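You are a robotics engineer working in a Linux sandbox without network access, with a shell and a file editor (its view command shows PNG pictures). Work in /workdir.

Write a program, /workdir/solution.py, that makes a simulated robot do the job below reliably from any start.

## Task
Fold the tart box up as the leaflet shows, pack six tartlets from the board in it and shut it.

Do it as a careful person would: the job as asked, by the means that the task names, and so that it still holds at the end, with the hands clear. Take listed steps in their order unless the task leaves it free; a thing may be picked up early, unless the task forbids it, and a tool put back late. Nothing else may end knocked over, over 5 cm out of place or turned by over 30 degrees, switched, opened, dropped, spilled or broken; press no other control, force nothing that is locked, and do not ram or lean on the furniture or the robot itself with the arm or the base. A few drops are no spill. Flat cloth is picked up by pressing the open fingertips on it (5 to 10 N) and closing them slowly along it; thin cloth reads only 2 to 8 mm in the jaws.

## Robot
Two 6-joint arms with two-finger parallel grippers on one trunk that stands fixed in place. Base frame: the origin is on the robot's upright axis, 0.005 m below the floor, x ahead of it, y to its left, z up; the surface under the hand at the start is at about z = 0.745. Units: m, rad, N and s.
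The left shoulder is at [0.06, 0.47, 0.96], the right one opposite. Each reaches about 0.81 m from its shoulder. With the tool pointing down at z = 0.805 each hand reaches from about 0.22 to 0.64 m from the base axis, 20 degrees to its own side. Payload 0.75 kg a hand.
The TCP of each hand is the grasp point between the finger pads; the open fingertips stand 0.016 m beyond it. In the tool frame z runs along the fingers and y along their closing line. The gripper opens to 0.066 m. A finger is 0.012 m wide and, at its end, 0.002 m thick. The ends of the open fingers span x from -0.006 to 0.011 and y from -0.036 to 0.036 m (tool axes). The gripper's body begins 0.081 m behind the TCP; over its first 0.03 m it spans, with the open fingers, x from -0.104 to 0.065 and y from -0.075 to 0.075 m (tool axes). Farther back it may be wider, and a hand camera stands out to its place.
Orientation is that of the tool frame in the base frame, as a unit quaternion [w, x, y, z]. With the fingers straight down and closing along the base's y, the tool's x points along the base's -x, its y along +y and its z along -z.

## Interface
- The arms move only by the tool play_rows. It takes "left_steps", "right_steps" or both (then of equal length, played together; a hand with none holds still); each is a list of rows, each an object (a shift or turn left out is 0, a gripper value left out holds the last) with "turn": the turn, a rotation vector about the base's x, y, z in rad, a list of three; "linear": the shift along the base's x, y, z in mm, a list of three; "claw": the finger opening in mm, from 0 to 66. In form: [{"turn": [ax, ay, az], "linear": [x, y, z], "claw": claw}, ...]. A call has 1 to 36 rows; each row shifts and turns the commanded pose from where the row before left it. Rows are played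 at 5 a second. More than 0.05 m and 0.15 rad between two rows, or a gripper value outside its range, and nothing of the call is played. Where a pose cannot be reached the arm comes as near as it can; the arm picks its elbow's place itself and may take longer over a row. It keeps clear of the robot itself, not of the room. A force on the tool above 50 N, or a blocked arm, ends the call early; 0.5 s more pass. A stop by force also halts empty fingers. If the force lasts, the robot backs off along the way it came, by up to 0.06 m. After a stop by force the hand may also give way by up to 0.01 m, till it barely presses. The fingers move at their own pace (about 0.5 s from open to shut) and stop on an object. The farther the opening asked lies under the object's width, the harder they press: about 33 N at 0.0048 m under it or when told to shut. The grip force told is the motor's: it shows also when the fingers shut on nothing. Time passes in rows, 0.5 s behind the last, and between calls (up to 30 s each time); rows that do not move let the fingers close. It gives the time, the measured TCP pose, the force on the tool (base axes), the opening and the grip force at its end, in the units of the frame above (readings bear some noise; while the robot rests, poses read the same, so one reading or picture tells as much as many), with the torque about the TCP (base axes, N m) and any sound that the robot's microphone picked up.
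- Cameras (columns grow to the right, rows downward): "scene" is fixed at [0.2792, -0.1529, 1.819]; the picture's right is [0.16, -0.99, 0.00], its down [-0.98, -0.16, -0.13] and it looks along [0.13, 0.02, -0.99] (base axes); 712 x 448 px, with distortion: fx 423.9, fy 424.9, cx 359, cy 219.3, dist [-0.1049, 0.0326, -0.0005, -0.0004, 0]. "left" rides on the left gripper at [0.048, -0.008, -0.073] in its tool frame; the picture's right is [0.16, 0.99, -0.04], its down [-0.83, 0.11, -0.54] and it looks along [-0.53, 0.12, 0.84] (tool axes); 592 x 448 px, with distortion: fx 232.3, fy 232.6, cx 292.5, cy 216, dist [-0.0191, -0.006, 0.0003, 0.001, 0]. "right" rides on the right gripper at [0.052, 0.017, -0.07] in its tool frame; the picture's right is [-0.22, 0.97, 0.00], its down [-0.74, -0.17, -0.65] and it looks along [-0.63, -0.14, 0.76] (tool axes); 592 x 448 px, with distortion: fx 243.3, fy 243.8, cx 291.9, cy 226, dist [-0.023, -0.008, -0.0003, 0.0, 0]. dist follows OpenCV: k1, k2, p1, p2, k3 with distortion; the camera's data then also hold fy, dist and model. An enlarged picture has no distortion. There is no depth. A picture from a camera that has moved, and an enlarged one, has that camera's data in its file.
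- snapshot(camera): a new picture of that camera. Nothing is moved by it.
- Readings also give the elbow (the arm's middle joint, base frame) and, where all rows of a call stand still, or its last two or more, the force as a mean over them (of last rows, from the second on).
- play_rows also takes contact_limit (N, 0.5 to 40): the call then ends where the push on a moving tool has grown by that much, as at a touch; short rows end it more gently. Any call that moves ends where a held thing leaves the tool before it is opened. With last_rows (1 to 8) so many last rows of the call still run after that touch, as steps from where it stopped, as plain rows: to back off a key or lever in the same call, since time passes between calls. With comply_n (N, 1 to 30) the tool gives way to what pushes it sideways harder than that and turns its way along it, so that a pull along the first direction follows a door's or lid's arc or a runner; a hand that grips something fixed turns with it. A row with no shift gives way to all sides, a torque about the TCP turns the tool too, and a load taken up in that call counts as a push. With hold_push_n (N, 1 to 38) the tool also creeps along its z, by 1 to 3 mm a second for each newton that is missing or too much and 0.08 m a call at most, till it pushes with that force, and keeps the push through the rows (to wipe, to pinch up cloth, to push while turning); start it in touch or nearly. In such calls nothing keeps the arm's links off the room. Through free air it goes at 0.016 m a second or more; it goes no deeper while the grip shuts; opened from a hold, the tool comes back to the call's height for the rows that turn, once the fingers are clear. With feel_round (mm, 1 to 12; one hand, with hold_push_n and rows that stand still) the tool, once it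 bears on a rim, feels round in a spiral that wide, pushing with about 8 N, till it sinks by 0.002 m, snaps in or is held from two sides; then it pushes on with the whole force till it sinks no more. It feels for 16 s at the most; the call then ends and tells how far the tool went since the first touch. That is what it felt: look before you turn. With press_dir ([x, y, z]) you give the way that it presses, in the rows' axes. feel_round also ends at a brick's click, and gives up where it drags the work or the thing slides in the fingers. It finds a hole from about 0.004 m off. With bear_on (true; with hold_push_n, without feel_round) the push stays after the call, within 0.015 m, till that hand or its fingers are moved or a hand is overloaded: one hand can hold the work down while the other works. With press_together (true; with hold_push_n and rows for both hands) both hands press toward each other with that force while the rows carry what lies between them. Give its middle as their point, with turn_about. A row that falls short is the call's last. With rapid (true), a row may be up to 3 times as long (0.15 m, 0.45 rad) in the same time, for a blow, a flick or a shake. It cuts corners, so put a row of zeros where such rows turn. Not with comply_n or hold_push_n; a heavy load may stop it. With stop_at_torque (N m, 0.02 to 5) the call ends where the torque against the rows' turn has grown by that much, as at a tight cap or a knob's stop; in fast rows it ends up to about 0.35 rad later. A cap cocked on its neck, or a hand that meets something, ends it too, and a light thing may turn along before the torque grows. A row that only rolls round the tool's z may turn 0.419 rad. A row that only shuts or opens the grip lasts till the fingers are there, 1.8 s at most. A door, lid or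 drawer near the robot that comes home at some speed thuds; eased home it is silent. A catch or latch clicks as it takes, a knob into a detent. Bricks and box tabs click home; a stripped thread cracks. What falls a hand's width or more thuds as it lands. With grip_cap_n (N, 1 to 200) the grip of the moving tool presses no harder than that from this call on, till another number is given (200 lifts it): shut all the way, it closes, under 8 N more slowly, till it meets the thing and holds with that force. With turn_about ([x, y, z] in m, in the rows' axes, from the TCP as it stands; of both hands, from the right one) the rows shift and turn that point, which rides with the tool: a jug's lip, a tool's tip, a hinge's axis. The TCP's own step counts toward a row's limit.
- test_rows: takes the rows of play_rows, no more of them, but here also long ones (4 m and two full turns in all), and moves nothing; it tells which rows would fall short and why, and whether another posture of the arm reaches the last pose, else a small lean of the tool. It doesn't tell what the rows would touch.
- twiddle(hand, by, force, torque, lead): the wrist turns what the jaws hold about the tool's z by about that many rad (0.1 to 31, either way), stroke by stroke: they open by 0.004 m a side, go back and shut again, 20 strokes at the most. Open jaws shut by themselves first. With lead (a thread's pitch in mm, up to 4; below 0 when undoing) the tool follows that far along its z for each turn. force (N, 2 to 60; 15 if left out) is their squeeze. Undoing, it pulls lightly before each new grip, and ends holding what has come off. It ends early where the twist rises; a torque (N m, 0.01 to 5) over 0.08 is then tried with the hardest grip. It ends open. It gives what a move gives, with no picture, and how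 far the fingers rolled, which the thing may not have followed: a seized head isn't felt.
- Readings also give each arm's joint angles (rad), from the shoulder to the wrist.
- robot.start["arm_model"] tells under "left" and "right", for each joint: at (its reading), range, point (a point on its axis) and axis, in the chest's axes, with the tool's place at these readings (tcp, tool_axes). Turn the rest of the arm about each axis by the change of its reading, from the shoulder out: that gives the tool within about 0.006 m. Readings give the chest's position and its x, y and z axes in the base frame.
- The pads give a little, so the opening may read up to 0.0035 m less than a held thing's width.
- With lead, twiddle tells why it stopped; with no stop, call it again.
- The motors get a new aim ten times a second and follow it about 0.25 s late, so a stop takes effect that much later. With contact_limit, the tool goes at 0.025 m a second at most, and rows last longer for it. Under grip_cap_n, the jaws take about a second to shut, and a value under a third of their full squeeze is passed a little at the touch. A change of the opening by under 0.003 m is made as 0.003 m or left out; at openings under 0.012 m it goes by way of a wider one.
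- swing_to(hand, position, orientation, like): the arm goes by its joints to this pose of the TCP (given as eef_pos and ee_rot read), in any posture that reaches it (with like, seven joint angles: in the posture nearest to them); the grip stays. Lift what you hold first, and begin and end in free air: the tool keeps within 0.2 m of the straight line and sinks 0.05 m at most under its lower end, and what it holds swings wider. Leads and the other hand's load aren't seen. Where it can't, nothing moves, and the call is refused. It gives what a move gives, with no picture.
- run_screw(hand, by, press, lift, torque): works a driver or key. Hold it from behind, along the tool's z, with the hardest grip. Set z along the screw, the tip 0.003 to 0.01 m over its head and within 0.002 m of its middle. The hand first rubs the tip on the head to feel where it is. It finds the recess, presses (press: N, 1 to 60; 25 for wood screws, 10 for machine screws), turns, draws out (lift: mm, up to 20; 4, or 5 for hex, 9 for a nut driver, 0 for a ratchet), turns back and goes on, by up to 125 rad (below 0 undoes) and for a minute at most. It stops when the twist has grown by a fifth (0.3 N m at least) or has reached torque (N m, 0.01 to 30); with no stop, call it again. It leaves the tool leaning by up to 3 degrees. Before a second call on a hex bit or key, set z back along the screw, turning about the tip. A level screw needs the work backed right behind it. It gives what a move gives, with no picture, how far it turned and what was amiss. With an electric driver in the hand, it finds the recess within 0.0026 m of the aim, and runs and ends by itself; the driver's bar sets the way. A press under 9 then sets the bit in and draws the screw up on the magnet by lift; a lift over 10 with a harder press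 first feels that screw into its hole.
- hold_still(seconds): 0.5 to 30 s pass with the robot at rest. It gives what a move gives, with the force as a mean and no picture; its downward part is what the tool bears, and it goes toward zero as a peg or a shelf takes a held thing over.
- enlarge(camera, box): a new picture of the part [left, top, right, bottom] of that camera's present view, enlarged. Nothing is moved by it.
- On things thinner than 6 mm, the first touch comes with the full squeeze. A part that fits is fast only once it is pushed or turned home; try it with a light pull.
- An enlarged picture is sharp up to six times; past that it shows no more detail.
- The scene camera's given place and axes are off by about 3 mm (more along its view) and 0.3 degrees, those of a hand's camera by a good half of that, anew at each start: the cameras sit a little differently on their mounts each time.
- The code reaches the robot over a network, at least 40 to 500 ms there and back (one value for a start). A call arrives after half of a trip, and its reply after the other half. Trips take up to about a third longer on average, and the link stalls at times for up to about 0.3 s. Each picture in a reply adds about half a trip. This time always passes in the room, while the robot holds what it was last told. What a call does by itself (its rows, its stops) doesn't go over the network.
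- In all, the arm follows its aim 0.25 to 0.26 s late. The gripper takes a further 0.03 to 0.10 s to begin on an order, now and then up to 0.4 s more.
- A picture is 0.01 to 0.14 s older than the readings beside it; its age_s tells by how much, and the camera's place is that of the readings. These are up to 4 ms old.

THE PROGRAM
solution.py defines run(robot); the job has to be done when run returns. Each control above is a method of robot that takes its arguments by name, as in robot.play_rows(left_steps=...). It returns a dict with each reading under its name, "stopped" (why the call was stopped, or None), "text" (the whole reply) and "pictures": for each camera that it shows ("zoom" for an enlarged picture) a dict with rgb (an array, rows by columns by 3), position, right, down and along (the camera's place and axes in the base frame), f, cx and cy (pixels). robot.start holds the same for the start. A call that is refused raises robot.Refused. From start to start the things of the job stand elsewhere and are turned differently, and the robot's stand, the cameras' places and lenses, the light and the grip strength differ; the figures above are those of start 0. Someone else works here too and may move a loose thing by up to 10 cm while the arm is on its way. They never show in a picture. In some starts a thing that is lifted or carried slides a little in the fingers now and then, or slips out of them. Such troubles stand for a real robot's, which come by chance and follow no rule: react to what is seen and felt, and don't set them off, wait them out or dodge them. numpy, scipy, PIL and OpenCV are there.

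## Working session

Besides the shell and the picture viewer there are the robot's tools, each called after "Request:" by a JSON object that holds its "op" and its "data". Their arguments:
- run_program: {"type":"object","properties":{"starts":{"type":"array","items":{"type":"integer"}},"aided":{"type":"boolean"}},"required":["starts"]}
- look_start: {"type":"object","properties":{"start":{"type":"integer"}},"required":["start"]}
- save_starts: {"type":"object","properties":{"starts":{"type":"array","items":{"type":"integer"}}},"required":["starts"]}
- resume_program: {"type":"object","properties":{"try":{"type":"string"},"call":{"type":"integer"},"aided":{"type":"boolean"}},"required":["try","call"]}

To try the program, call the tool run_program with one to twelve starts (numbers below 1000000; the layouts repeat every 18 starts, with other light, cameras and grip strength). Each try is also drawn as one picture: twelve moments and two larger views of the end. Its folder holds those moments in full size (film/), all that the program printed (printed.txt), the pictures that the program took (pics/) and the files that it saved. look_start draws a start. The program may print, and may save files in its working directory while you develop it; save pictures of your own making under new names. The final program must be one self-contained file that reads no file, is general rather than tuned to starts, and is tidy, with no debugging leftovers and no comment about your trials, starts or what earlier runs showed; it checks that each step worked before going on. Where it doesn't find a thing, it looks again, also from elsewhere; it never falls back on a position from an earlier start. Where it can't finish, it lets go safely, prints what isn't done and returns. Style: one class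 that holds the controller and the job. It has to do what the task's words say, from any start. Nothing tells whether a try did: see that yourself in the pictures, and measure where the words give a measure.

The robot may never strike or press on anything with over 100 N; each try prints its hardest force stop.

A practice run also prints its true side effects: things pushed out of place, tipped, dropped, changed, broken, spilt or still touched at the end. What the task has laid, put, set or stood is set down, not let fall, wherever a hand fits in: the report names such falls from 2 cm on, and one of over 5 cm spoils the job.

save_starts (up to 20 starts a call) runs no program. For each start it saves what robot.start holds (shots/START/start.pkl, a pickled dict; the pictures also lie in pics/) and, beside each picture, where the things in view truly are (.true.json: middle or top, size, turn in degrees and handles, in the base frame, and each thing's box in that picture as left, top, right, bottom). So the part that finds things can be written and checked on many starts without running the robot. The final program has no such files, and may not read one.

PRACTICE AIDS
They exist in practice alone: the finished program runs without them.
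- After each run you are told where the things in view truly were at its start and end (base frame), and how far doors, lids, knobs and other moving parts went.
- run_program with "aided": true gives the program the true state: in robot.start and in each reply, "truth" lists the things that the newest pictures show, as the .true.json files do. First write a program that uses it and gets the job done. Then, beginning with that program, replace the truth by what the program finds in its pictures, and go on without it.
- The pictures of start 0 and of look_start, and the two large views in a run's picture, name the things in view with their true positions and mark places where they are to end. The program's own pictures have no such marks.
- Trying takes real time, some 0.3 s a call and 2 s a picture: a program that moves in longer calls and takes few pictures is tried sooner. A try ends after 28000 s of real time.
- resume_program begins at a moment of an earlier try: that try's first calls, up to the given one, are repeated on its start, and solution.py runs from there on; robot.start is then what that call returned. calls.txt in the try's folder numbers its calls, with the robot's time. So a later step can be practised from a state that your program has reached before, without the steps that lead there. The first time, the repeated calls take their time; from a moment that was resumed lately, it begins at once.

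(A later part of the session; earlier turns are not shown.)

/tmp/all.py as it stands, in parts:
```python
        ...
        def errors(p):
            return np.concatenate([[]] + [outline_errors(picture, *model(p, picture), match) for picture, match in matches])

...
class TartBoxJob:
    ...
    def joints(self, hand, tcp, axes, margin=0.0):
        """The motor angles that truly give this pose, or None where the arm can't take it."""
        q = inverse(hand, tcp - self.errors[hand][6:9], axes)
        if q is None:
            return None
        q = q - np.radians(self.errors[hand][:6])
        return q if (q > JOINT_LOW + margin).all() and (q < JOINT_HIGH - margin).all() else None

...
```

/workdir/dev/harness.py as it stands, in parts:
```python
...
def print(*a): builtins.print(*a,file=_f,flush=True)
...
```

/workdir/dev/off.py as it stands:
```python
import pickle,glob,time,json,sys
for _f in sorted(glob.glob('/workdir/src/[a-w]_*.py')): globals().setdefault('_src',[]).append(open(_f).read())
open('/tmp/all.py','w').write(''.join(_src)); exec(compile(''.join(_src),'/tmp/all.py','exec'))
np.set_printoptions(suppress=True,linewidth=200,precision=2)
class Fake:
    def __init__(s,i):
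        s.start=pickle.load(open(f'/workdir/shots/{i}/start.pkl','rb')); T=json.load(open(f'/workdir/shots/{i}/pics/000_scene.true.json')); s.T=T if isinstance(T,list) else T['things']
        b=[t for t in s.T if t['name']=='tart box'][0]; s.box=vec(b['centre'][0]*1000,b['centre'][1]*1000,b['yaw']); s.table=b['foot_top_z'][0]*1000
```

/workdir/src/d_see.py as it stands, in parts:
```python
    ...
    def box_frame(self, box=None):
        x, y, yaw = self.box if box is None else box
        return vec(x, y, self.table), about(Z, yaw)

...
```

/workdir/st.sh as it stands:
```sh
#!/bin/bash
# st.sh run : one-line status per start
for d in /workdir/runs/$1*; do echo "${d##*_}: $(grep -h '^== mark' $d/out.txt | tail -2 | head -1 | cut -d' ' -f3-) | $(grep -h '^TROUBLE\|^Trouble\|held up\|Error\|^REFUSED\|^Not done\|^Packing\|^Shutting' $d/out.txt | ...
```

Request:
{"op": "run_program", "data": {"starts": [301,303,308,309,312,313,314,315,316,317], "aided": true}}

```text
start 301: the program ran to its end; ended at 1604 s after 657 calls; force stops 0; side effects: none; picture: runs/154_start301/film.png
truly, at the start (base frame, m): tart box middle [0.41, 0.185, 0.734], turned 2.0 degrees; tartlet middle [0.46, -0.077, 0.755], turned -155.0 degrees; tart box inside top [0.41, 0.186, 0.736], turned 2.0 degrees; tartlet middle [0.536, -0.173, 0.755], turned 121.0 degrees; tartlet middle [0.547, -0.06, 0.755], turned 45.0 degrees; tartlet middle [0.446, -0.147, 0.755], turned -62.0 degrees; tartlet middle [0.377, -0.162, 0.755], turned -76.0 degrees; tartlet middle [0.396, -0.04, 0.755], turned -115.0 degrees; tart box left front ear middle [0.294, 0.068, 0.734], turned to -0.0 degrees (shut 90.0, open 0.0); tart box left side middle [0.29, 0.18, 0.734], turned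 to 0.0 degrees (shut 90.0, open 0.0); tart box front wall middle [0.414, 0.075, 0.734], turned to -0.0 degrees (shut 90.0, open 0.0); tart box wall top middle [0.415, 0.048, 0.734], turned to -0.0 degrees (shut 90.0, open 0.0); tart box inner wall middle [0.416, 0.021, 0.734], turned to 0.0 degrees (shut 90.0, open 0.0); board middle [0.462, -0.109, 0.739], turned -98.0 degrees; tart box left back ear middle [0.286, 0.29, 0.734], turned to 0.0 degrees (shut 90.0, open 0.0); tart box back wall middle [0.406, 0.295, 0.734], turned to -0.0 degrees (shut 90.0, open 0.0)
truly, at the end (base frame, m): tart box middle [0.374, 0.083, 0.734], turned 7.0 degrees; tartlet middle [0.372, 0.119, 0.746], turned -40.0 degrees; tart box inside top [0.373, 0.084, 0.736], turned 7.0 degrees; tartlet middle [0.377, 0.058, 0.746], turned -76.0 degrees; tartlet middle [0.43, 0.061, 0.746], turned -20.0 degrees; tartlet middle [0.313, 0.108, 0.746], turned 34.0 degrees
truly, parts that move: tart box left front ear turns from 90 (shut) to 0 (open) degrees: -0 at the start, -1.1 to 152.4 on the way, 89.6 at the end; tart box left side turns from 90 (shut) to 0 (open) degrees: 0 at the start, 0 to 122.1 on the way, 89.1 at the end; tart box front wall turns from 90 (shut) to 0 (open) degrees: -0 at the start, -0.8 to 89.9 on the way, 89.4 at the end; tart box wall top turns from 90 (shut) to 0 (open) degrees: -0 at the start, -0.1 to 97.3 on the way, 84.3 at the end; tart box inner wall turns from 90 (shut) to 0 (open) degrees: 0 at the start, 0 to 109.1 on the way, 94.8 at the end; tart box left back ear turns from 90 (shut) to 0 (open) degrees: 0 at the start, -1.2 to 90 on the way, 90 at the end; tart box back wall turns from 90 (shut) to 0 (open) degrees: -0 at the start, -1.8 to 90.5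 on the way, 90.5 at the end; tart box lid flap turns from 90 (shut) to 0 (open) degrees: 0 at the start, 0 to 115.4 on the way, 87.1 at the end

start 303: the program ran to its end; ended at 1340 s after 634 calls; force stops 0; side effects: none; picture: runs/154_start303/film.png
truly, at the start (base frame, m): tart box middle [0.407, 0.137, 0.733], turned -8.0 degrees; tartlet middle [0.531, -0.232, 0.755], turned -52.0 degrees; tart box inside top [0.408, 0.139, 0.735], turned -8.0 degrees; tartlet middle [0.598, -0.152, 0.755], turned 95.0 degrees; tartlet middle [0.498, -0.154, 0.755], turned -68.0 degrees; tartlet middle [0.621, -0.256, 0.755], turned 143.0 degrees; tartlet middle [0.533, -0.092, 0.755], turned 136.0 degrees; tartlet middle [0.664, -0.208, 0.755], turned -11.0 degrees; tart box front wall middle [0.392, 0.028, 0.733], turned to -0.0 degrees (shut 90.0, open 0.0); tart box wall top middle [0.389, 0.001, 0.733], turned to -0.0 degrees (shut 90.0, open 0.0); tart box left side middle [0.288, 0.154, 0.733], turned to 0.0 degrees (shut 90.0, open 0.0); tart box right side middle [0.526, 0.121, 0.733], turned to 0.0 degrees (shut 90.0, open 0.0); tart box inner wall middle [0.385, -0.025, 0.733], turned to 0.0 degrees (shut 90.0, open 0.0); tart box left front ear middle [0.273, 0.042, 0.733], turned to -0.0 degrees (shut 90.0, open 0.0); tart box back wall middle [0.422, 0.247, 0.733], turned to -0.0 degrees (shut 90.0, open 0.0); tart box right front ear middle [0.511, 0.01, 0.733], turned to -0.0 degrees (shut 90.0, open 0.0)
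truly, at the end (base frame, m): tart box middle [0.37, -0.04, 0.733], turned 2.0 degrees
truly, parts that move: tart box front wall turns from 90 (shut) to 0 (open) degrees: -0 at the start, -0.2 to 90.4 on the way, 89.4 at the end; tart box wall top turns from 90 (shut) to 0 (open) degrees: -0 at the start, -0.1 to 97.6 on the way, 83.3 at the end; tart box left side turns from 90 (shut) to 0 (open) degrees: 0 at the start, 0 to 116.6 on the way, 89 at the end; tart box right side turns from 90 (shut) to 0 (open) degrees: 0 at the start, 0 to 117.5 on the way, 89.1 at the end; tart box inner wall turns from 90 (shut) to 0 (open) degrees: 0 at the start, 0 to 107.9 on the way, 95.7 at the end; tart box left front ear turns from 90 (shut) to 0 (open) degrees: -0 at the start, -1 to 151.5 on the way, 89.6 at the end; tart box back wall turns from 90 (shut) to 0 (open) degrees: -0 at the start, -1.8 to 90.6 on the way, 89.8 at the end; tart box right front ear turns from 90 (shut) to 0 (open) degrees: -0 at the start, -1.1 to 151.8 on the way, 89.6 at the end

start 308: the program ran to its end; ended at 1759 s after 646 calls; force stops 0; side effects: none; picture: runs/154_start308/film.png
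truly, at the start (base frame, m): tart box middle [0.428, 0.078, 0.745], turned -5.0 degrees; tartlet middle [0.35, -0.295, 0.766], turned 111.0 degrees; tart box inside top [0.428, 0.08, 0.747], turned -5.0 degrees; tartlet middle [0.441, -0.308, 0.766], turned 89.0 degrees; tartlet middle [0.535, -0.261, 0.766], turned 9.0 degrees; tartlet middle [0.457, -0.24, 0.766], turned 149.0 degrees; tartlet middle [0.39, -0.235, 0.766], turned -42.0 degrees; tartlet middle [0.519, -0.362, 0.766], turned 107.0 degrees; tart box left front ear middle [0.298, -0.022, 0.745], turned to -0.0 degrees (shut 90.0, open 0.0); tart box left side middle [0.308, 0.089, 0.745], turned to 0.0 degrees (shut 90.0, open 0.0); tart box front wall middle [0.417, -0.032, 0.745], turned to -0.0 degrees (shut 90.0, open 0.0); tart box wall top middle [0.415, -0.058, 0.745], turned to -0.0 degrees (shut 90.0, open 0.0); tart box inner wall middle [0.412, -0.085, 0.745], turned to 0.0 degrees (shut 90.0, open 0.0); tart box left back ear middle [0.318, 0.199, 0.745], turned to 0.0 degrees (shut 90.0, open 0.0); board middle [0.453, -0.285, 0.75], turned -111.0 degrees; tart box right front ear middle [0.537, -0.045, 0.745], turned to -0.0 degrees (shut 90.0, open 0.0)
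truly, at the end (base frame, m): tart box middle [0.381, -0.048, 0.745], turned 0.0 degrees; tart box inside top [0.381, -0.047, 0.747], turned 0.0 degrees; board middle [0.453, -0.285, 0.75], turned -111.0 degrees
truly, parts that move: tart box left front ear turns from 90 (shut) to 0 (open) degrees: -0 at the start, -1 to 152.7 on the way, 89.6 at the end; tart box left side turns from 90 (shut) to 0 (open) degrees: 0 at the start, 0 to 115.9 on the way, 89.7 at the end; tart box front wall turns from 90 (shut) to 0 (open) degrees: -0 at the start, -1.2 to 90.5 on the way, 89.4 at the end; tart box wall top turns from 90 (shut) to 0 (open) degrees: -0 at the start, -0.1 to 97.6 on the way, 94.4 at the end; tart box inner wall turns from 90 (shut) to 0 (open) degrees: 0 at the start, 0 to 109.3 on the way, 84.9 at the end; tart box left back ear turns from 90 (shut) to 0 (open) degrees: 0 at the start, -1.1 to 89.7 on the way, 89.6 at the end; tart box right front ear turns from 90 (shut) to 0 (open) degrees: -0 at the start, -1 to 152.3 on the way, 89.6 at the end; tart box lid flap turns from 90 (shut) to 0 (open) degrees: 0 at the start, 0 to 109.7 on the way, 84.6 at the end

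start 309: the program ran to its end; ended at 1635 s after 763 calls; force stops 1, the hardest at 50 N; side effects: tart board was pushed out of place; picture: runs/154_start309/film.png
truly, at the start (base frame, m): tart box middle [0.477, 0.079, 0.749], turned -29.0 degrees; tartlet middle [0.32, -0.295, 0.77], turned -119.0 degrees; tart box inside top [0.477, 0.08, 0.751], turned -29.0 degrees; tartlet middle [0.516, -0.2, 0.77], turned 80.0 degrees; tartlet middle [0.324, -0.182, 0.77], turned -155.0 degrees; tartlet middle [0.397, -0.282, 0.77], turned 29.0 degrees; tartlet middle [0.413, -0.222, 0.77], turned -170.0 degrees; tartlet middle [0.501, -0.28, 0.77], turned 15.0 degrees; board middle [0.411, -0.25, 0.754], turned 87.0 degrees; tart box left front ear middle [0.317, 0.04, 0.749], turned to -0.0 degrees (shut 90.0, open 0.0); tart box left side middle [0.372, 0.138, 0.749], turned to 0.0 degrees (shut 90.0, open 0.0); tart box front wall middle [0.422, -0.017, 0.749], turned to -0.0 degrees (shut 90.0, open 0.0); tart box wall top middle [0.409, -0.041, 0.749], turned to -0.0 degrees (shut 90.0, open 0.0); tart box inner wall middle [0.396, -0.064, 0.749], turned to 0.0 degrees (shut 90.0, open 0.0); tart box left back ear middle [0.426, 0.233, 0.749], turned to 0.0 degrees (shut 90.0, open 0.0); tart box right front ear middle [0.526, -0.078, 0.749], turned to -0.0 degrees (shut 90.0, open 0.0)
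truly, at the end (base frame, m): tart box middle [0.347, -0.153, 0.749], turned -2.0 degrees; tartlet middle [0.346, -0.189, 0.761], turned 77.0 degrees; tartlet middle [0.401, -0.191, 0.761], turned 31.0 degrees; tartlet middle [0.287, -0.183, 0.761], turned -116.0 degrees; board middle [0.406, -0.328, 0.754], turned 88.0 degrees; tart box wall top middle [0.344, -0.236, 0.797], turned to 82.0 degrees (shut 90.0, open 0.0); tart box front wall middle [0.344, -0.24, 0.773], turned to 89.4 degrees (shut 90.0, open 0.0); tart box left front ear middle [0.276, -0.234, 0.773], turned to 89.6 degrees (shut 90.0, open 0.0); tart box inner wall middle [0.344, -0.232, 0.774], turned to 97.0 degrees (shut 90.0, open 0.0); tart box right front ear middle [0.411, -0.238, 0.773], turned to 89.6 degrees (shut 90.0, open 0.0)
truly, parts that move: tart box left front ear turns from 90 (shut) to 0 (open) degrees: -0 at the start, -1.1 to 150.9 on the way, 89.6 at the end; tart box left side turns from 90 (shut) to 0 (open) degrees: 0 at the start, 0 to 115.7 on the way, 89 at the end; tart box front wall turns from 90 (shut) to 0 (open) degrees: -0 at the start, -0.4 to 91 on the way, 89.4 at the end; tart box wall top turns from 90 (shut) to 0 (open) degrees: -0 at the start, -0.1 to 97.2 on the way, 82 at the end; tart box inner wall turns from 90 (shut) to 0 (open) degrees: 0 at the start, 0 to 108.4 on the way, 97 at the end; tart box left back ear turns from 90 (shut) to 0 (open) degrees: 0 at the start, -1.1 to 90.5 on the way, 89.6 at the end; tart box right front ear turns from 90 (shut) to 0 (open) degrees: -0 at the start, -1.2 to 148.5 on the way, 89.6 at the end; tart box left lid wing turns from 90 (shut) to 0 (open) degrees: 0 at the start, 0 to 172 on the way, 90.9 at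 the end

start 312: the program ran to its end; ended at 1646 s after 783 calls; force stops 3, the hardest at 66 N; side effects: tartlet broken; tartlet was let fall 4 cm into its place; tartlet was let fall 5 cm into its place; picture: runs/154_start312/film.png
truly, at the start (base frame, m): tart box middle [0.462, 0.301, 0.735], turned -6.0 degrees; tartlet middle [0.402, -0.023, 0.757], turned 88.0 degrees; tart box inside top [0.462, 0.302, 0.737], turned -6.0 degrees; tartlet middle [0.363, -0.078, 0.757], turned 148.0 degrees; tartlet middle [0.385, -0.172, 0.757], turned -105.0 degrees; tartlet middle [0.499, -0.056, 0.757], turned 116.0 degrees; tartlet middle [0.438, -0.12, 0.757], turned 15.0 degrees; tartlet middle [0.33, -0.142, 0.757], turned 54.0 degrees; tart box left front ear middle [0.332, 0.201, 0.735], turned to -0.0 degrees (shut 90.0, open 0.0); tart box front wall middle [0.451, 0.191, 0.735], turned to -0.0 degrees (shut 90.0, open 0.0); tart box wall top middle [0.449, 0.164, 0.735], turned to -0.0 degrees (shut 90.0, open 0.0); board middle [0.396, -0.104, 0.74], turned 142.0 degrees; tart box inner wall middle [0.446, 0.138, 0.735], turned to 0.0 degrees (shut 90.0, open 0.0); tart box left side middle [0.342, 0.312, 0.735], turned to 0.0 degrees (shut 90.0, open 0.0); tart box right front ear middle [0.57, 0.177, 0.735], turned to -0.0 degrees (shut 90.0, open 0.0); tart box left back ear middle [0.353, 0.422, 0.735], turned to 0.0 degrees (shut 90.0, open 0.0)
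truly, at the end (base frame, m): tart box middle [0.376, 0.15, 0.735], turned 10.0 degrees; tartlet middle [0.367, 0.184, 0.748], turned 177.0 degrees; tart box inside top [0.376, 0.152, 0.737], turned 10.0 degrees; tartlet middle [0.382, 0.121, 0.748], turned -135.0 degrees; tartlet middle [0.438, 0.204, 0.742], turned 118.0 degrees; tartlet middle [0.499, -0.056, 0.757], turned 116.0 degrees; tartlet middle [0.438, -0.12, 0.757], turned 15.0 degrees; tartlet middle [0.385, -0.172, 0.757], turned -105.0 degrees; tart box lid flap middle [0.324, 0.45, 0.769], turned to 59.7 degrees (shut 90.0, open 0.0); tart box left lid wing middle [0.25, 0.348, 0.765], turned to 93.2 degrees (shut 90.0, open 0.0); tart box lid middle [0.339, 0.362, 0.746], turned to -1.8 degrees (shut 90.0, open 0.0); tart box right lid wing middle [0.429, 0.379, 0.764], turned to 93.6 degrees (shut 90.0, open 0.0)
truly, parts that move: tart box left front ear turns from 90 (shut) to 0 (open) degrees: -0 at the start, -1.1 to 128.6 on the way, 89.6 at the end; tart box front wall turns from 90 (shut) to 0 (open) degrees: -0 at the start, -1.6 to 90.6 on the way, 89.4 at the end; tart box wall top turns from 90 (shut) to 0 (open) degrees: -0 at the start, -0.1 to 97.1 on the way, 93.5 at the end; tart box inner wall turns from 90 (shut) to 0 (open) degrees: 0 at the start, 0 to 109.1 on the way, 85.7 at the end; tart box left side turns from 90 (shut) to 0 (open) degrees: 0 at the start, 0 to 111.4 on the way, 89.6 at the end; tart box right front ear turns from 90 (shut) to 0 (open) degrees: -0 at the start, -1.6 to 152.5 on the way, 89.6 at the end; tart box left back ear turns from 90 (shut) to 0 (open) degrees: 0 at the start, -1.1 to 89.3 on the way, 89.1 at the end; tart box left lid wing turns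 from 90 (shut) to 0 (open) degrees: 0 at the start, 0 to 170.7 on the way, 93.2 at the end

start 313: the program ran to its end; ended at 1418 s after 574 calls; force stops 1, the hardest at 58 N; side effects: none; picture: runs/154_start313/film.png
truly, at the start (base frame, m): tart box middle [0.356, 0.135, 0.743], turned 5.0 degrees; tartlet middle [0.381, -0.291, 0.764], turned -103.0 degrees; tart box inside top [0.356, 0.137, 0.744], turned 5.0 degrees; tartlet middle [0.534, -0.231, 0.764], turned -83.0 degrees; tartlet middle [0.431, -0.163, 0.764], turned -135.0 degrees; tartlet middle [0.375, -0.195, 0.764], turned -61.0 degrees; tartlet middle [0.47, -0.267, 0.764], turned 67.0 degrees; tartlet middle [0.526, -0.128, 0.764], turned 96.0 degrees; tart box front wall middle [0.365, 0.025, 0.743], turned to -0.0 degrees (shut 90.0, open 0.0); tart box wall top middle [0.367, -0.001, 0.743], turned to -0.0 degrees (shut 90.0, open 0.0); tart box left side middle [0.236, 0.126, 0.743], turned to 0.0 degrees (shut 90.0, open 0.0); tart box left front ear middle [0.246, 0.014, 0.743], turned to -0.0 degrees (shut 90.0, open 0.0); tart box inner wall middle [0.369, -0.028, 0.743], turned to 0.0 degrees (shut 90.0, open 0.0); tart box right side middle [0.476, 0.145, 0.743], turned to 0.0 degrees (shut 90.0, open 0.0); tart box right front ear middle [0.485, 0.033, 0.743], turned to -0.0 degrees (shut 90.0, open 0.0); tart box back wall middle [0.347, 0.245, 0.743], turned to -0.0 degrees (shut 90.0, open 0.0)
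truly, at the end (base frame, m): tart box middle [0.368, -0.019, 0.743], turned 2.0 degrees
truly, parts that move: tart box front wall turns from 90 (shut) to 0 (open) degrees: -0 at the start, -0 to 90.4 on the way, 89.4 at the end; tart box wall top turns from 90 (shut) to 0 (open) degrees: -0 at the start, -0.1 to 98 on the way, 91 at the end; tart box left side turns from 90 (shut) to 0 (open) degrees: 0 at the start, 0 to 113.2 on the way, 89.3 at the end; tart box left front ear turns from 90 (shut) to 0 (open) degrees: -0 at the start, -1.1 to 152 on the way, 89.6 at the end; tart box inner wall turns from 90 (shut) to 0 (open) degrees: 0 at the start, 0 to 108.2 on the way, 88.2 at the end; tart box right side turns from 90 (shut) to 0 (open) degrees: 0 at the start, 0 to 114.1 on the way, 89.4 at the end; tart box right front ear turns from 90 (shut) to 0 (open) degrees: -0 at the start, -1.1 to 142.3 on the way, 89.6 at the end; tart box back wall turns from 90 (shut) to 0 (open) degrees: -0 at the start, -1.8 to 90.5 on the way, 90.5 at the end

start 314: the program ran to its end; ended at 1305 s after 559 calls; force stops 0; side effects: none; picture: runs/154_start314/film.png
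truly, at the start (base frame, m): tart box middle [0.432, 0.131, 0.743], turned -31.0 degrees; tartlet middle [0.398, -0.192, 0.764], turned -142.0 degrees; tart box inside top [0.433, 0.133, 0.745], turned -31.0 degrees; tartlet middle [0.302, -0.162, 0.764], turned -137.0 degrees; tartlet middle [0.36, -0.121, 0.764], turned 39.0 degrees; tartlet middle [0.413, -0.266, 0.764], turned 39.0 degrees; tartlet middle [0.333, -0.33, 0.764], turned -170.0 degrees; tartlet middle [0.29, -0.223, 0.764], turned -8.0 degrees; tart box wall top middle [0.362, 0.014, 0.743], turned to -0.0 degrees (shut 90.0, open 0.0); tart box front wall middle [0.376, 0.037, 0.743], turned to -0.0 degrees (shut 90.0, open 0.0); tart box inner wall middle [0.348, -0.009, 0.743], turned to 0.0 degrees (shut 90.0, open 0.0); board middle [0.354, -0.221, 0.748], turned -161.0 degrees; tart box left front ear middle [0.271, 0.096, 0.743], turned to -0.0 degrees (shut 90.0, open 0.0); tart box right front ear middle [0.478, -0.027, 0.743], turned to -0.0 degrees (shut 90.0, open 0.0); tart box left side middle [0.329, 0.193, 0.743], turned to 0.0 degrees (shut 90.0, open 0.0); tart box right side middle [0.535, 0.07, 0.743], turned to 0.0 degrees (shut 90.0, open 0.0)
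truly, at the end (base frame, m): tart box middle [0.378, 0.011, 0.743], turned 2.0 degrees; tartlet middle [0.38, 0.044, 0.755], turned 129.0 degrees; tart box inside top [0.378, 0.012, 0.745], turned 2.0 degrees; tartlet middle [0.381, -0.018, 0.755], turned -169.0 degrees; tartlet middle [0.43, 0.048, 0.755], turned -77.0 degrees
truly, parts that move: tart box wall top turns from 90 (shut) to 0 (open) degrees: -0 at the start, -0.1 to 97.9 on the way, 94 at the end; tart box front wall turns from 90 (shut) to 0 (open) degrees: -0 at the start, -0.1 to 90.5 on the way, 89.4 at the end; tart box inner wall turns from 90 (shut) to 0 (open) degrees: 0 at the start, 0 to 109.7 on the way, 85.1 at the end; tart box left front ear turns from 90 (shut) to 0 (open) degrees: -0 at the start, -1 to 151.4 on the way, 89.6 at the end; tart box right front ear turns from 90 (shut) to 0 (open) degrees: -0 at the start, -1.1 to 153.3 on the way, 89.6 at the end; tart box left side turns from 90 (shut) to 0 (open) degrees: 0 at the start, 0 to 116.5 on the way, 89.7 at the end; tart box right side turns from 90 (shut) to 0 (open) degrees: 0 at the start, 0 to 117.1 on the way, 89.7 at the end; tart box left lid wing turns from 90 (shut) to 0 (open) degrees: 0 at the start, 0 to 172 on the way, 94.5 at the end

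start 315: the program ran to its end; ended at 693 s after 254 calls; force stops 0; side effects: none; picture: runs/154_start315/film.png
truly, at the start (base frame, m): tart box middle [0.326, 0.29, 0.748], turned 47.0 degrees; tartlet middle [0.468, -0.172, 0.77], turned -65.0 degrees; tart box inside top [0.325, 0.291, 0.75], turned 47.0 degrees; tartlet middle [0.392, -0.136, 0.77], turned -102.0 degrees; tartlet middle [0.35, 0.015, 0.77], turned 51.0 degrees; tartlet middle [0.444, 0.023, 0.77], turned 145.0 degrees; tartlet middle [0.36, -0.053, 0.77], turned -118.0 degrees; tartlet middle [0.455, -0.051, 0.77], turned -67.0 degrees; tart box front wall middle [0.407, 0.214, 0.748], turned to -0.0 degrees (shut 90.0, open 0.0); tart box wall top middle [0.427, 0.196, 0.748], turned to -0.0 degrees (shut 90.0, open 0.0); tart box inner wall middle [0.446, 0.178, 0.748], turned to 0.0 degrees (shut 90.0, open 0.0); tart box left front ear middle [0.327, 0.125, 0.748], turned to -0.0 degrees (shut 90.0, open 0.0); tart box left side middle [0.245, 0.201, 0.748], turned to 0.0 degrees (shut 90.0, open 0.0); tart box right front ear middle [0.49, 0.301, 0.748], turned to -0.0 degrees (shut 90.0, open 0.0); tart box right side middle [0.408, 0.378, 0.748], turned to 0.0 degrees (shut 90.0, open 0.0); tart box back wall middle [0.246, 0.365, 0.748], turned to -0.0 degrees (shut 90.0, open 0.0)
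truly, at the end (base frame, m): tart box middle [0.389, 0.266, 0.748], turned 13.0 degrees; tartlet middle [0.468, -0.172, 0.77], turned -65.0 degrees; tart box inside top [0.389, 0.267, 0.75], turned 13.0 degrees; tartlet middle [0.392, -0.136, 0.77], turned -102.0 degrees; tartlet middle [0.35, 0.015, 0.77], turned 51.0 degrees; tartlet middle [0.444, 0.023, 0.77], turned 145.0 degrees; tartlet middle [0.36, -0.053, 0.77], turned -118.0 degrees; tartlet middle [0.455, -0.051, 0.77], turned -67.0 degrees; tart box lid flap middle [0.317, 0.573, 0.748], turned to 0.0 degrees (shut 90.0, open 0.0); tart box left lid wing middle [0.232, 0.453, 0.748], turned to 0.3 degrees (shut 90.0, open 0.0); tart box lid middle [0.34, 0.475, 0.748], turned to 0.0 degrees (shut 90.0, open 0.0); tart box right lid wing middle [0.446, 0.503, 0.748], turned to 0.2 degrees (shut 90.0, open 0.0); tart box left back ear middle [0.264, 0.349, 0.771], turned to -1.0 degrees (shut 90.0, open 0.0); tart box back wall middle [0.364, 0.373, 0.748], turned to -0.0 degrees (shut 90.0, open 0.0); tart box right back ear middle [0.464, 0.396, 0.771], turned to -1.1 degrees (shut 90.0, open 0.0)
truly, parts that move: tart box front wall turns from 90 (shut) to 0 (open) degrees: -0 at the start, -1 to 90.3 on the way, 71.3 at the end; tart box wall top turns from 90 (shut) to 0 (open) degrees: -0 at the start, -0.1 to 97.1 on the way, 81.3 at the end; tart box inner wall turns from 90 (shut) to 0 (open) degrees: 0 at the start, 0 to 42.3 on the way, 28.2 at the end; tart box left front ear turns from 90 (shut) to 0 (open) degrees: -0 at the start, -1 to 152.9 on the way, 88 at the end; tart box left side turns from 90 (shut) to 0 (open) degrees: 0 at the start, 0 to 130.3 on the way, 88.5 at the end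; tart box right front ear turns from 90 (shut) to 0 (open) degrees: -0 at the start, -1.1 to 152.6 on the way, 88.1 at the end; tart box right side turns from 90 (shut) to 0 (open) degrees: 0 at the start, 0 to 131.2 on the way, 88.9 at the end; tart box back wall turns from 90 (shut) to 0 (open) degrees: -0 at the start, -0.1 to 0.5 on the way, -0 at the end

start 316: the program ran to its end; ended at 1266 s after 541 calls; force stops 0; side effects: none; picture: runs/154_start316/film.png
truly, at the start (base frame, m): tart box middle [0.417, 0.221, 0.74], turned 24.0 degrees; tartlet middle [0.42, -0.108, 0.761], turned -101.0 degrees; tart box inside top [0.416, 0.222, 0.741], turned 24.0 degrees; tartlet middle [0.366, -0.199, 0.761], turned 80.0 degrees; tartlet middle [0.468, -0.272, 0.761], turned 156.0 degrees; tartlet middle [0.458, -0.169, 0.761], turned -38.0 degrees; tartlet middle [0.405, -0.282, 0.761], turned 84.0 degrees; tartlet middle [0.331, -0.119, 0.761], turned 34.0 degrees; board middle [0.409, -0.19, 0.744], turned -155.0 degrees; tart box left front ear middle [0.353, 0.069, 0.74], turned to -0.0 degrees (shut 90.0, open 0.0); tart box left side middle [0.307, 0.172, 0.74], turned to 0.0 degrees (shut 90.0, open 0.0); tart box front wall middle [0.462, 0.12, 0.74], turned to -0.0 degrees (shut 90.0, open 0.0); tart box wall top middle [0.473, 0.095, 0.74], turned to -0.0 degrees (shut 90.0, open 0.0); tart box inner wall middle [0.483, 0.071, 0.74], turned to 0.0 degrees (shut 90.0, open 0.0); tart box left back ear middle [0.263, 0.273, 0.74], turned to 0.0 degrees (shut 90.0, open 0.0); tart box back wall middle [0.372, 0.322, 0.74], turned to -0.0 degrees (shut 90.0, open 0.0)
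truly, at the end (base frame, m): tart box middle [0.363, 0.041, 0.74], turned 7.0 degrees; tartlet middle [0.36, 0.079, 0.752], turned 91.0 degrees; tart box inside top [0.362, 0.042, 0.741], turned 7.0 degrees; tartlet middle [0.367, 0.011, 0.752], turned 80.0 degrees; tartlet middle [0.412, 0.08, 0.752], turned -29.0 degrees
truly, parts that move: tart box left front ear turns from 90 (shut) to 0 (open) degrees: -0 at the start, -1.1 to 151.1 on the way, 89.6 at the end; tart box left side turns from 90 (shut) to 0 (open) degrees: 0 at the start, 0 to 118.9 on the way, 88.8 at the end; tart box front wall turns from 90 (shut) to 0 (open) degrees: -0 at the start, -1.8 to 90.6 on the way, 89.4 at the end; tart box wall top turns from 90 (shut) to 0 (open) degrees: -0 at the start, -0.5 to 97.5 on the way, 82 at the end; tart box inner wall turns from 90 (shut) to 0 (open) degrees: 0 at the start, -0.3 to 108.2 on the way, 97 at the end; tart box left back ear turns from 90 (shut) to 0 (open) degrees: 0 at the start, -1.1 to 91 on the way, 90.1 at the end; tart box back wall turns from 90 (shut) to 0 (open) degrees: -0 at the start, -1.8 to 90.5 on the way, 90.5 at the end; tart box lid flap turns from 90 (shut) to 0 (open) degrees: 0 at the start, 0 to 125 on the way, 84.9 at the end

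start 317: the program ran to its end; ended at 1417 s after 625 calls; force stops 1, the hardest at 50 N; side effects: none; picture: runs/154_start317/film.png
truly, at the start (base frame, m): tart box middle [0.281, 0.369, 0.748], turned 6.0 degrees; tartlet middle [0.422, 0.06, 0.77], turned 175.0 degrees; tart box inside top [0.281, 0.371, 0.75], turned 6.0 degrees; tartlet middle [0.357, 0.06, 0.77], turned -124.0 degrees; tartlet middle [0.434, -0.024, 0.77], turned -164.0 degrees; tartlet middle [0.526, -0.032, 0.77], turned 154.0 degrees; tartlet middle [0.492, 0.055, 0.77], turned -32.0 degrees; tartlet middle [0.365, -0.023, 0.77], turned -73.0 degrees; board middle [0.432, 0.008, 0.753], turned -88.0 degrees; tart box front wall middle [0.292, 0.26, 0.748], turned to -0.0 degrees (shut 90.0, open 0.0); tart box wall top middle [0.295, 0.233, 0.748], turned to -0.0 degrees (shut 90.0, open 0.0); tart box inner wall middle [0.297, 0.207, 0.748], turned to 0.0 degrees (shut 90.0, open 0.0); tart box right front ear middle [0.411, 0.27, 0.748], turned to -0.0 degrees (shut 90.0, open 0.0); tart box right side middle [0.4, 0.381, 0.748], turned to 0.0 degrees (shut 90.0, open 0.0); tart box left side middle [0.161, 0.357, 0.748], turned to 0.0 degrees (shut 90.0, open 0.0); box leaflet middle [0.6, 0.385, 0.88], turned -87.0 degrees
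truly, at the end (base frame, m): tart box middle [0.389, 0.19, 0.748], turned -3.0 degrees; tartlet middle [0.391, 0.226, 0.761], turned -126.0 degrees; tart box inside top [0.389, 0.192, 0.75], turned -3.0 degrees; tartlet middle [0.445, 0.223, 0.761], turned 131.0 degrees; tartlet middle [0.446, 0.157, 0.761], turned -47.0 degrees; tartlet middle [0.333, 0.231, 0.761], turned -133.0 degrees; tartlet middle [0.334, 0.164, 0.761], turned -175.0 degrees; tart box left back ear middle [0.323, 0.277, 0.772], turned to 89.8 degrees (shut 90.0, open 0.0)
truly, parts that move: tart box front wall turns from 90 (shut) to 0 (open) degrees: -0 at the start, -0 to 90 on the way, 89.4 at the end; tart box wall top turns from 90 (shut) to 0 (open) degrees: -0 at the start, -0.1 to 97.7 on the way, 82.3 at the end; tart box inner wall turns from 90 (shut) to 0 (open) degrees: 0 at the start, 0 to 109 on the way, 96.8 at the end; tart box right front ear turns from 90 (shut) to 0 (open) degrees: -0 at the start, -1.1 to 142.3 on the way, 89.6 at the end; tart box right side turns from 90 (shut) to 0 (open) degrees: 0 at the start, 0 to 111.9 on the way, 89.8 at the end; tart box left side turns from 90 (shut) to 0 (open) degrees: 0 at the start, 0 to 115.3 on the way, 89 at the end; tart box lid flap turns from 90 (shut) to 0 (open) degrees: 0 at the start, 0 to 127.9 on the way, 88.3 at the end; tart box lid turns from 90 (shut) to 0 (open) degrees: 0 at the start, -1.3 to 92 on the way, 92 at the end
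```

```bash
cd /workdir && ./st.sh 154
```

```text
start301: shut 657 t=1603 | 
start303: shut 634 t=1340 | 
start308: shut 646 t=1756 | 
start309: packed 617 t=1342 |  1 Trouble folding the left lid wing: stopped in row 9 (left hand): the force on the tool passed its limit at 50 N; 3 Trouble shutting the lid: the lid springs open; 1 Not done shut;
start312: back 425 t=1058 |  1 Trouble packing the tartlets: stopped in row 2 (left hand): the force on the tool passed its limit at 57 N; 1 Trouble packing the tartlets: stopped in row 3 (left hand): the force on the tool passed its limit at 66 N; 1 Trouble packing the tartlets: stopped in row 3 (left hand): the force on the tool passed its limit at 59 N; 1 Not done packed;
start313: shut 574 t=1417 |  1 Trouble folding the left lid wing: stopped in row 9 (left hand): the force on the tool passed its limit at 58 N;
start314: shut 559 t=1304 | 
start315: ears 168 t=455 |  3 Trouble folding the front wall: the box is out of reach; 1 Not done front;
start316: shut 541 t=1266 | 
start317: shut 625 t=1417 |  1 Trouble folding the left lid wing: stopped in row 9 (left hand): the force on the tool passed its limit at 50 N;
```

```bash
cd /workdir
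sed -n '/== mark ears/,$p' runs/154_start315/out.txt | cut -c1-200 | head -50
```

```text
== mark ears 168 t=455
169 look (0 0 -0)  288/64 
goal front [392. 288.  10.] [16.]
177 look (5 -2 -0)  288/66 
fit (0, 15) 53 128
fit (90, 90, 90, 90, 90, 90, 90) 75 89
189 look (-1 4 1)  209/20 box=(2 -2 0) fw=89 wt=86 iw=10 lfe=90 ls=89 rfe=110
198 take_over_front_wall: L(52.0 -49.5 38.2)(52.1 -105.2 38.0) F(0 -1 7) g53.7/0 box=(-2 -2 1) fw=87 wt=97 iw=16 ls=90 rfe=90 rs=90
plan 20006 35
Trouble folding the front wall: the box is out of reach
fit (46, 40, 10, 75, 75, 85, 85) 323 28
fit (90, 90, 90, 90, 90, 90, 90) 206 153
204 look (-1 7 -0) fw~48 wt~27 iw~36 ls~77 rs~79 lfe~85 rfe~85 394/16 box=(1 -2 1) fw=86 wt=94 iw=10 ls=76 rs=89
fit (0, 15) 64 142
fit (90, 90, 90, 90, 90, 90, 90) 87 70
216 look (-2 1 0)  186/39 box=(2 -1 1) fw=77 wt=93 iw=14 lfe=92 ls=90 rfe=107
222 take_over_front_wall: L(54.1 -49.5 42.1)(54.0 -105.6 42.0) F(0 0 13) g54.1/0 box=(2 -2 1) fw=78 wt=82 iw=34 lfe=90 rfe=89 rs=91
plan 20006 32
Trouble folding the front wall: the box is out of reach
fit (46, 40, 10, 75, 75, 85, 85) 339 23
fit (90, 90, 90, 90, 90, 90, 90) 185 130
228 look (-4 -13 2) fw~49 wt~25 iw~48 ls~77 rs~79 lfe~85 rfe~85 390/21 box=0 fw=74 wt=83 iw=23 lfe=88 ls=88 rfe=88 rs=90
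goal front [396.  292.   12.5] [16.]
234 look (2 -0 -0)  394/20 fw=50 iw=15 rfe=81 rs=76
fit (0, 15) 66 128
fit (90, 90, 90, 90, 90, 90, 90) 86 72
244 look (-3 -0 -0)  180/48 fw=76 wt=86 iw=26 lfe=90 ls=90 rfe=102
250 take_over_front_wall: L(54.0 -48.7 42.3)(53.8 -104.7 42.2) F(-3 4 13) g54.0/0 box=(0 -2 0) wt=75 iw=42 lfe=89 rfe=89 rs=90
plan 20006 33
Trouble folding the front wall: the box is out of reach
Not done front
== mark end 254 t=693
```

```bash
cd /workdir && cat src/g_front.py
```

```text
    # ---- The sides and the front

    def fold_side(self, name):
        self.carry(name, *FRONT_STEPS)
        self.raise_flap(name, 44)
        self.carry(name, *FRONT_STEPS)
        self.crease(name)

    def fold_sides(self):
        for name in sorted(SIDE_WALLS, key=lambda name: self.flap(name)["effort"]):
            self.insist(self.fold_side, 70, name)

    def leaning(self, hand, lean, aside=0.0):
        """The way the fingers point, in the box's frame, when a hand leans back towards its shoulder."""
        origin, axes = self.box_frame()
        return unit((origin - SHOULDER[hand]) * (1, 1, 0)) @ axes @ about(Z, -aside) * sin(lean) - Z * cos(lean)

    def ear_ways(self, name, far=158):
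        """Ways for the left hand to twist an ear in by its free end. Its side leans out, so that the ear clears the base."""
        wall, out, _, corners = PANELS[name]
        up = PANELS[wall][1]

        def twisting(first, sense):
            angles = np.r_[np.linspace(first, far, 12), far, np.linspace(far, rest_angle(far), 8)]
            way = pinching([self.astride(name, {wall: 82, name: angle}, (up * 127.5 + out * (abs(corners[1][1]) - 17))[:2], -up, sense)
                            for angle in angles], 40 if first == self.angles[name] else 54)
            # Where the wrist can't turn all the way, the open hand pushes the ear through the first part.
            aside = self.box_frame()[1] @ (up * 0.8 - out * 0.14) * (first - self.angles[name])
            return [shifted(point, aside) for point in way[:2]] + [dict(way[1], speed=8)] + way[2:]

        return [twisting(first, sense) for first in (self.angles[name], max(self.angles[name], 52)) for sense in (1, -1)]

    def fold_front_ear(self, name):
        """The right hand presses the blank down while the left folds the ear."""
        def pressing(x, y, along, sense):
            return [self.at(vec(0, y, height) - PANELS[PANELS[name][0]][1] * x, along, np.cross(along, Z) * sense, 0, push=-Z * press, speed=5)
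                    for height, press in ((70, 0), (12, 0), (CARD, 0), (CARD, 5), (CARD, 11))]

        self.see_tartlets()
        self.carry(name, "front")
        way, hold = self.best_ways(left=self.ear_ways(name), right=[
            pressing(x, y, self.leaning("right", lean, aside), sense) for x, y in ((0, -170), (20, -170), (40, -170), (75, -170), (50, -146), (72, -146))
            for lean in range(28, 53, 4) for aside in (-15, 0, 15) for sense in (1, -1)])
        self.follow("right", hold, within=4)
        self.follow("left", way)
        self.angles[name] = 82
        self.move(right=hold[:0:-1])

    def fold_front_ears(self):
        for side in SIDES.values():
            self.insist(self.fold_front_ear, 74, side + " front ear")

    def over_front_wall(self, steps, sense, lean):
        """One fingertip `inside` the front wall's crease at a height, the other one outside."""
        return [dict(self.at(vec(55, inside - 86.5, height), -Z * cos(lean) + X * sin(lean), Y * sense, claw, finger=sense,
                             gap=max(claw, inside), push=-Z * press, speed=5), hold=(sense, lean)) for inside, height, claw, press in steps]

    def tipped(self, grip, edge, degrees):
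        """Where a hand that grips the box must go to tip it over one of its bottom edges."""
        origin, axes = self.box_frame()
        pivot, tilt = origin + axes @ edge, about(axes @ unit(np.cross(Z, edge)), degrees)
        return dict(grip, tcp=pivot + tilt @ (grip["tcp"] - pivot), axes=tilt @ grip["axes"], push=np.zeros(3), speed=5)

    def roll_front_wall(self):
        """The left hand tips the box; the right gets a finger under the front wall, stands it up and rolls it over.

        Returns the way by which that finger eases off and presses again.
        """
        def sweep(first, last):
            steps = [(back - 135, 70, 0, 0), (back - 120, 9, 0, 0), (-88, 11, 0, 0)]
            steps += [(-84 * cos(a), 84 * sin(a), 2 * sin(a), 2 * cos(a)) for a in range(18, 91, 12)]
            steps += [(11, 81, 4, -2), (20, 74, 3, -4), (25, 64, 2, -6), (27, 55, 1, -8), (27, 50, 1, -8)]
            steps += [(24, 62, 0, 0), (28, 68, 0, 0), (23, 68, 0, 0), (27, 60, 2, -4), (29, 50, 3, -7)]
            return [self.at(vec(-68, s - 86.5, z), unit(last + (first - last) * np.clip(s / -80, 0, 1)), Y, 40, finger=-1,
                            push=vec(0, ahead, up), speed=8) for s, z, ahead, up in steps]

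        def grip(flap):
            upright = self.on_wall(flap, 89, 28, speed=5)
            tipped = self.tipped(upright, X * 100, 9)
            return taking(self.on_wall(flap, self.angles["left side"], 28), 36) + [upright, tipped, shifted(tipped, self.box_frame()[1] @ Y * back)]

        # Where the finger has no room to come down before the blank, the box draws back for it.
        back = next((by for by in (0, 16) if all(on_grid(self.heights, on_boxes(self.box[None], x, y + by)) <= top
                                                 for x in (-98, -77, -56) for y, top in ((-215, 0), (-240, BOARD)))), 30)
        later = self.over_front_wall([(37, 45, 54, 0)], 1, -8)
        hold, way = self.best_ways(left=[grip(flap) for flap in self.flaps("left side") if flap["crease"][1] > 20 and abs(flap["skew"]) < 20],
                                   right=[sweep(unit(vec(across, 0.72, -1)), self.leaning("right", lean, aside)) for across in (0, 0.3)
                                          for lean in range(35, 61, 5) for aside in (-20, -10, 0, 12, 20)], then_left=later)
        upright, tipped = hold[-3:-1]
        self.follow("left", hold)
        self.follow("right", way[:3])
        self.move([tipped] + [dict(upright, push=-Z * press) for press in (0, 10, 20)])
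        self.move(right=way[3:-5])
        self.move(leaving(upright))
        if not self.still_folded({"front wall": 4, "wall top": 8}, (0, 15)):
            raise Trouble("the front wall has slipped off the finger")
        self.angles.update({"inner wall": 5, "left side": 90, "right side": 90, "left front ear": 90, "right front ear": 90})
        return way[-5:]

    def seat_far_ear(self, easing):
        """With the far side held upright and the right finger easing off, the far ear slips in under the front wall's top."""
        way = self.best_ways(left=[taking(self.on_wall(flap, 88, 28), 36) + [self.on_wall(flap, 92, 28, push=-Z * 20)]
                                   for flap in self.flaps("right side")])
        self.follow("left", way)
        self.move(right=easing)
        self.move(leaving(way[-1]))

    def take_over_front_wall(self, easing):
        """The left hand sets a finger on the inner wall, which gives when nothing props it; then the right hand lifts off."""
        take = [(37, 110, 54, 0), (37, 58, 54, 0), (37, 49, 54, 4), (37, 40, 54, 4), (22, 10, 24, 4)]
        for _ in range(6):
            self.seat_far_ear(easing)
            way = self.best_ways(left=[self.over_front_wall(take, sense, lean) for sense in (1, -1) for lean in (-8, 0, 8)])[:-1]
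            self.follow("left", way, within=2)
            if self.pose("left")[0][2] < way[-1]["tcp"][2] + 5.5:
                self.move(right=self.best_ways(right=[[shifted(easing[-1], self.box_frame()[1] @ by, push=Z) for by in ((-5, -2, 12), away)]
                                                      for away in ((-36, -22, 28), (-12, -35, 28))]))
                return way[0]["hold"]
            self.move(way[1::-1])
        raise Trouble("the inner wall won't turn down")

    def tuck_inner_wall(self, hold):
        """One finger of the left hand backs the front wall while the other turns the inner wall down to its slots."""
        down = [(36, 34, 48, 4), (34, 28, 40, 3), (30, 25, 32, 2), (26, 23, 27, 2), (23, 18, 23.5, 2), (22, 12, 23.5, 3), (22, 10, 23.5, 4)]
        self.look()
        self.move(self.over_front_wall(down, *hold))
        # The tabs bind on the floor and creep on under a lasting squeeze, the faster the lower it is.
        for squeezes in range(30):
            gap = self.gap("left")
            if gap < 10.5:
                break
            if squeezes % 4 == 1:
                self.move(self.over_front_wall([(gap + 3, height, gap + 9, press) for height, press in ((12, 0), (12, 0), (6, 2), (6, 2), (6, 0))], *hold))
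            self.move(self.over_front_wall([(gap - 5, 7 if squeezes else 14, 0, 0)] * 10, *hold))
        self.angles["inner wall"] = 90

    def press_tabs_home(self, hold):
        """While the left hand pinches the two walls together, the right presses on their top till both tabs have clicked."""
        def pressing(lean, aside):
            return [self.at(vec(-68, -74, height), self.leaning("right", lean, aside), Y, 40, finger=-1, push=vec(0, 0.15, -1) * press, speed=5)
                    for height, press in ((80, 0), (62, 0), (50, 0), (50, 8), (50, 16), (50, 24), (50, 32))]

        above, near, top, *presses = self.best_ways(right=[pressing(lean, aside) for lean in range(35, 61, 5) for aside in (-20, -10, 0, 12, 20)])
        for _ in range(3):
            self.move(self.over_front_wall([(10, 9, 0, press) for press in (0, 8, 14, 14, 14)], *hold))
            self.settle("right", [dict(above, speed=0), near], 2)
            for press in presses:
                self.move(right=[dict(press, push=press["push"] / 2)] + [press] * 4)
                if self.clicks >= 2:
                    break
            self.move(self.over_front_wall([(10, 13, 0, 0), (11, 13, 12, 0), (14, 13, 18, 0)] + [(22, 13, 36, 0)] * 3, *hold))
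            if self.clicks >= 2:
                break
            self.move(right=[top, near])
        self.move(self.over_front_wall([(22, 70, 36, 0)], *hold))
        self.move(right=[top, above])
        self.inspect("front wall")
        if self.clicks < 2:
            raise Trouble("the front wall's tabs won't click home")

    def fold_front_wall(self):
        if self.angles["front wall"] < 20 or not self.still_folded(FRONT_ANGLES, FRONT_SPRUNG):
            self.clicks = 0
        self.look(FRONT_ANGLES if self.angles["front wall"] > 20 else ())
        self.see_tartlets()
        self.carry("front")
        easing = self.roll_front_wall()
        self.look()
        hold = self.take_over_front_wall(easing)
        self.tuck_inner_wall(hold)
        self.press_tabs_home(hold)
```

```bash
cd /workdir && cat > dev/lg.py <<'E'
exec(open('/workdir/dev/off.py').read())
import zlib
def load(run,n,mark='end'):
    """job rebuilt at the last picture taken at or before call n"""
    d=glob.glob('/workdir/runs/'+run+'*')[0]; L=pickle.load(open(d+'/log.pkl','rb'))
    g=TartBoxJob(Fake(0)); g.__dict__.update(pickle.loads(zlib.decompress(open(d+'/state_%s.pkl'%mark,'rb').read()))); g.__dict__.pop('room',0)
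    e=[e for e in L if e['n']<=n][-1]; g.__dict__.update(e['state']); g.overview=pic([e for e in L if e['pic']['camera']=='scene'][0])
    g.motors=lambda h:e['motors'][h]; g.gap=lambda h:e['gaps'][h]
    return g,L
def pic(d):
    p=dict(d['pic'],rgb=cv2.imdecode(d['png'],1)); p['smooth']=cv2.GaussianBlur(p['rgb'].astype(np.float32),(0,0),.7); return p
E
cat > /tmp/t.py <<'E'
exec(open('dev/lg.py').read())
g,L=load('154_start315',190,'ears'); tcp,R=g.wanted['right']; B=g.box_frame()[1]
print(g.box,R[:,2]@B,g.errors['right'])
for by in ((0,0,0),(-5,-2,12),(-36,-22,28),(-12,-35,28)): print(by,g.joints('right',tcp+B@by,R,-1))
E
python3 /tmp/t.py; sed -n '/== mark back/,$p' runs/154_start312/out.txt | cut -c1-170 | head -90
```

```text
[396.96 287.14   9.99] [ 0.31  0.76 -0.57] [  1.06  -0.13  -0.39  -3.7    0.01   1.06   2.01   8.63 -17.16  -1.34   1.34  -0.91   0.04  -0.19  -0.02]
(0, 0, 0) [1.13 1.06 0.91 0.71 0.29 0.19]
(-5, -2, 12) [1.13 1.01 0.95 0.7  0.29 0.2 ]
(-36, -22, 28) [ 1.16  0.86  1.21  0.92  0.2  -0.01]
(-12, -35, 28) [ 1.11  0.86  1.19  0.99  0.24 -0.11]
== mark back 425 t=1058
goal packing [356.  136.    7.5] [16.]
429 look (-1 -0 -1)  252/137 box=(2 5 0) bw=27
430 look (1 4 0) bw~26 347/48 box=0
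transfer left 27 [402. -20.  12.] 7 -90 -9
offset [0.85, 1.0, 0.0, 0.0]
offset [0.82, 1.0, 0.0, -1.0]
  !! ['stopped in row 7 (left hand): the held thing left the tool; the commanded pose is now the measured one']
holds [23. 41.] 43.7 0.1
holds [10. 11.] 43.7 0.0
456 look (-0 0 -0) bw~26 334/57 
transfer left 29 [405. -23.  12.] 6 90 9
offset [0.83, 1.0, -1.0, -1.0]
offset [0.82, 2.0, -1.0, 0.0]
  !! ['stopped in row 8 (left hand): the held thing left the tool; the commanded pose is now the measured one']
holds [33. 40.] 44.3 1.4
holds [11. 11.] 44.1 0.1
478 look (0 -0 0) bw~26 337/52 
transfer left 27 [408. -19.  12.] 7 -90 -9
offset [0.84, 1.0, 0.0, -1.0]
offset [0.83, 1.0, 0.0, -1.0]
  !! ['stopped in row 8 (left hand): the held thing left the tool; the commanded pose is now the measured one']
holds [39. 43.] 44.1 0.2
holds [10. 11.] 43.9 0.1
501 look (0 -0 0) bw~25 338/53 bw=26
transfer left 9 [361.3 149.6   3.2] 7 0 0
offset [0.85, 0.0, -1.0, 1.0]
offset [0.85, 0.0, -1.0, 0.0]
  !! ['stopped in row 8 (left hand): the held thing left the tool; the commanded pose is now the measured one']
holds [38. 47.] 44.1 0.9
holds [11. 11.] 43.9 0.2
520 look (-0 0 -0) bw~25 339/59 
transfer left 10 [364.3 141.5   3.2] 6 0 0
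offset [0.85, 0.0, -1.0, -1.0]
offset [0.84, -1.0, -2.0, 0.0]
  !! ['stopped in row 8 (left hand): the held thing left the tool; the commanded pose is now the measured one']
holds [41. 48.] 44.1 0.5
holds [39. 48.] 44.1 0.7
543 look (0 0 0) bw~25 339/59 bw=27
transfer left 52 [363. -74.  12.] 7 -75 -18
offset [0.86, 0.0, 0.0, 1.0]
offset [0.84, 0.0, 0.0, 0.0]
  !! ['stopped in row 8 (left hand): the held thing left the tool; the commanded pose is now the measured one']
  !! ['stopped (left hand): the held thing left the tool; the commanded pose is now the measured one']
holds [37. 42.] 43.9 0.7
holds [27. 44.] 43.9 0.6
570 look (-1 -2 0) bw~25 342/57 bw=26
transfer left 74 [ 331. -138.   12.] 7 -45 -36
offset [0.86, -1.0, -1.0, 0.0]
offset [0.78, -1.0, -1.0, -1.0]
  !! ['stopped in row 8 (left hand): the held thing left the tool; the commanded pose is now the measured one']
holds [25. 41.] 43.7 0.0
holds [11. 11.] 43.7 0.0
592 look (0 0 0) bw~25 334/61 
transfer left 66 [ 332. -134.   12.] 187 -60 27
offset [0.84, 2.0, -2.0, 0.0]
offset [0.85, 2.0, -2.0, 0.0]
  !! ['stopped in row 1 (left hand): the held thing left the tool; the commanded pose is now the measured one']
holds [31. 40.] 44.1 0.0
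holds [33. 38.] 44.1 0.1
holds [ 9. 10.] 44.1 0.1
619 look (-0 0 -0) bw~25 341/56 
transfer left 66 [ 333. -133.   12.] 187 -60 27
offset [0.85, 1.0, -2.0, -1.0]
offset [0.84, 2.0, -2.0, 0.0]
  !! ['stopped in row 8 (left hand): the held thing left the tool; the commanded pose is now the measured one']
holds [32. 40.] 44.1 1.1
holds [12. 37.] 43.9 0.0
648 look (0 0 -0) bw~25 338/57 
transfer left 58 [415.7 192.    3.2] 7 -15 0
offset [0.85, 1.0, -2.0, -6.0]
offset [0.85, 1.0, -2.0, -8.0]
holds [15. 38.] 44.5 0.1
holds [12. 38.] 44.5 0.2
674 look (2 2 0) bw~21 359/41 l=-2 bw=24 rbe=82
transfer left 53 [413.7 201.1   3.2] 7 0 0
offset [0.85, 1.0, -3.0, -6.0]
offset [0.85, 1.0, 3.0, -7.0]
holds [28. 43.] 44.5 0.0
holds [11. 12.] 44.5 0.1
697 look (5 8 4) bw~20 356/39 bw=23
transfer left 59 [416.7 209.1   3.2] 11 30 0
offset [0.85, 1.0, -4.0, -4.0]
offset [0.85, 2.0, -4.0, -8.0]
  !! ['stopped in row 6 (left hand): the held thing left the tool; the commanded pose is now the measured one']
holds [39. 44.] 44.9 0.0
holds [12. 26.] 44.9 0.0
731 look (12 3 0) bw~14 331/48 bw=18 rbe=80
transfer left 28 [425.8 223.2   3.2] 11 0 0
offset [0.84, 1.0, -2.0, -6.0]
```

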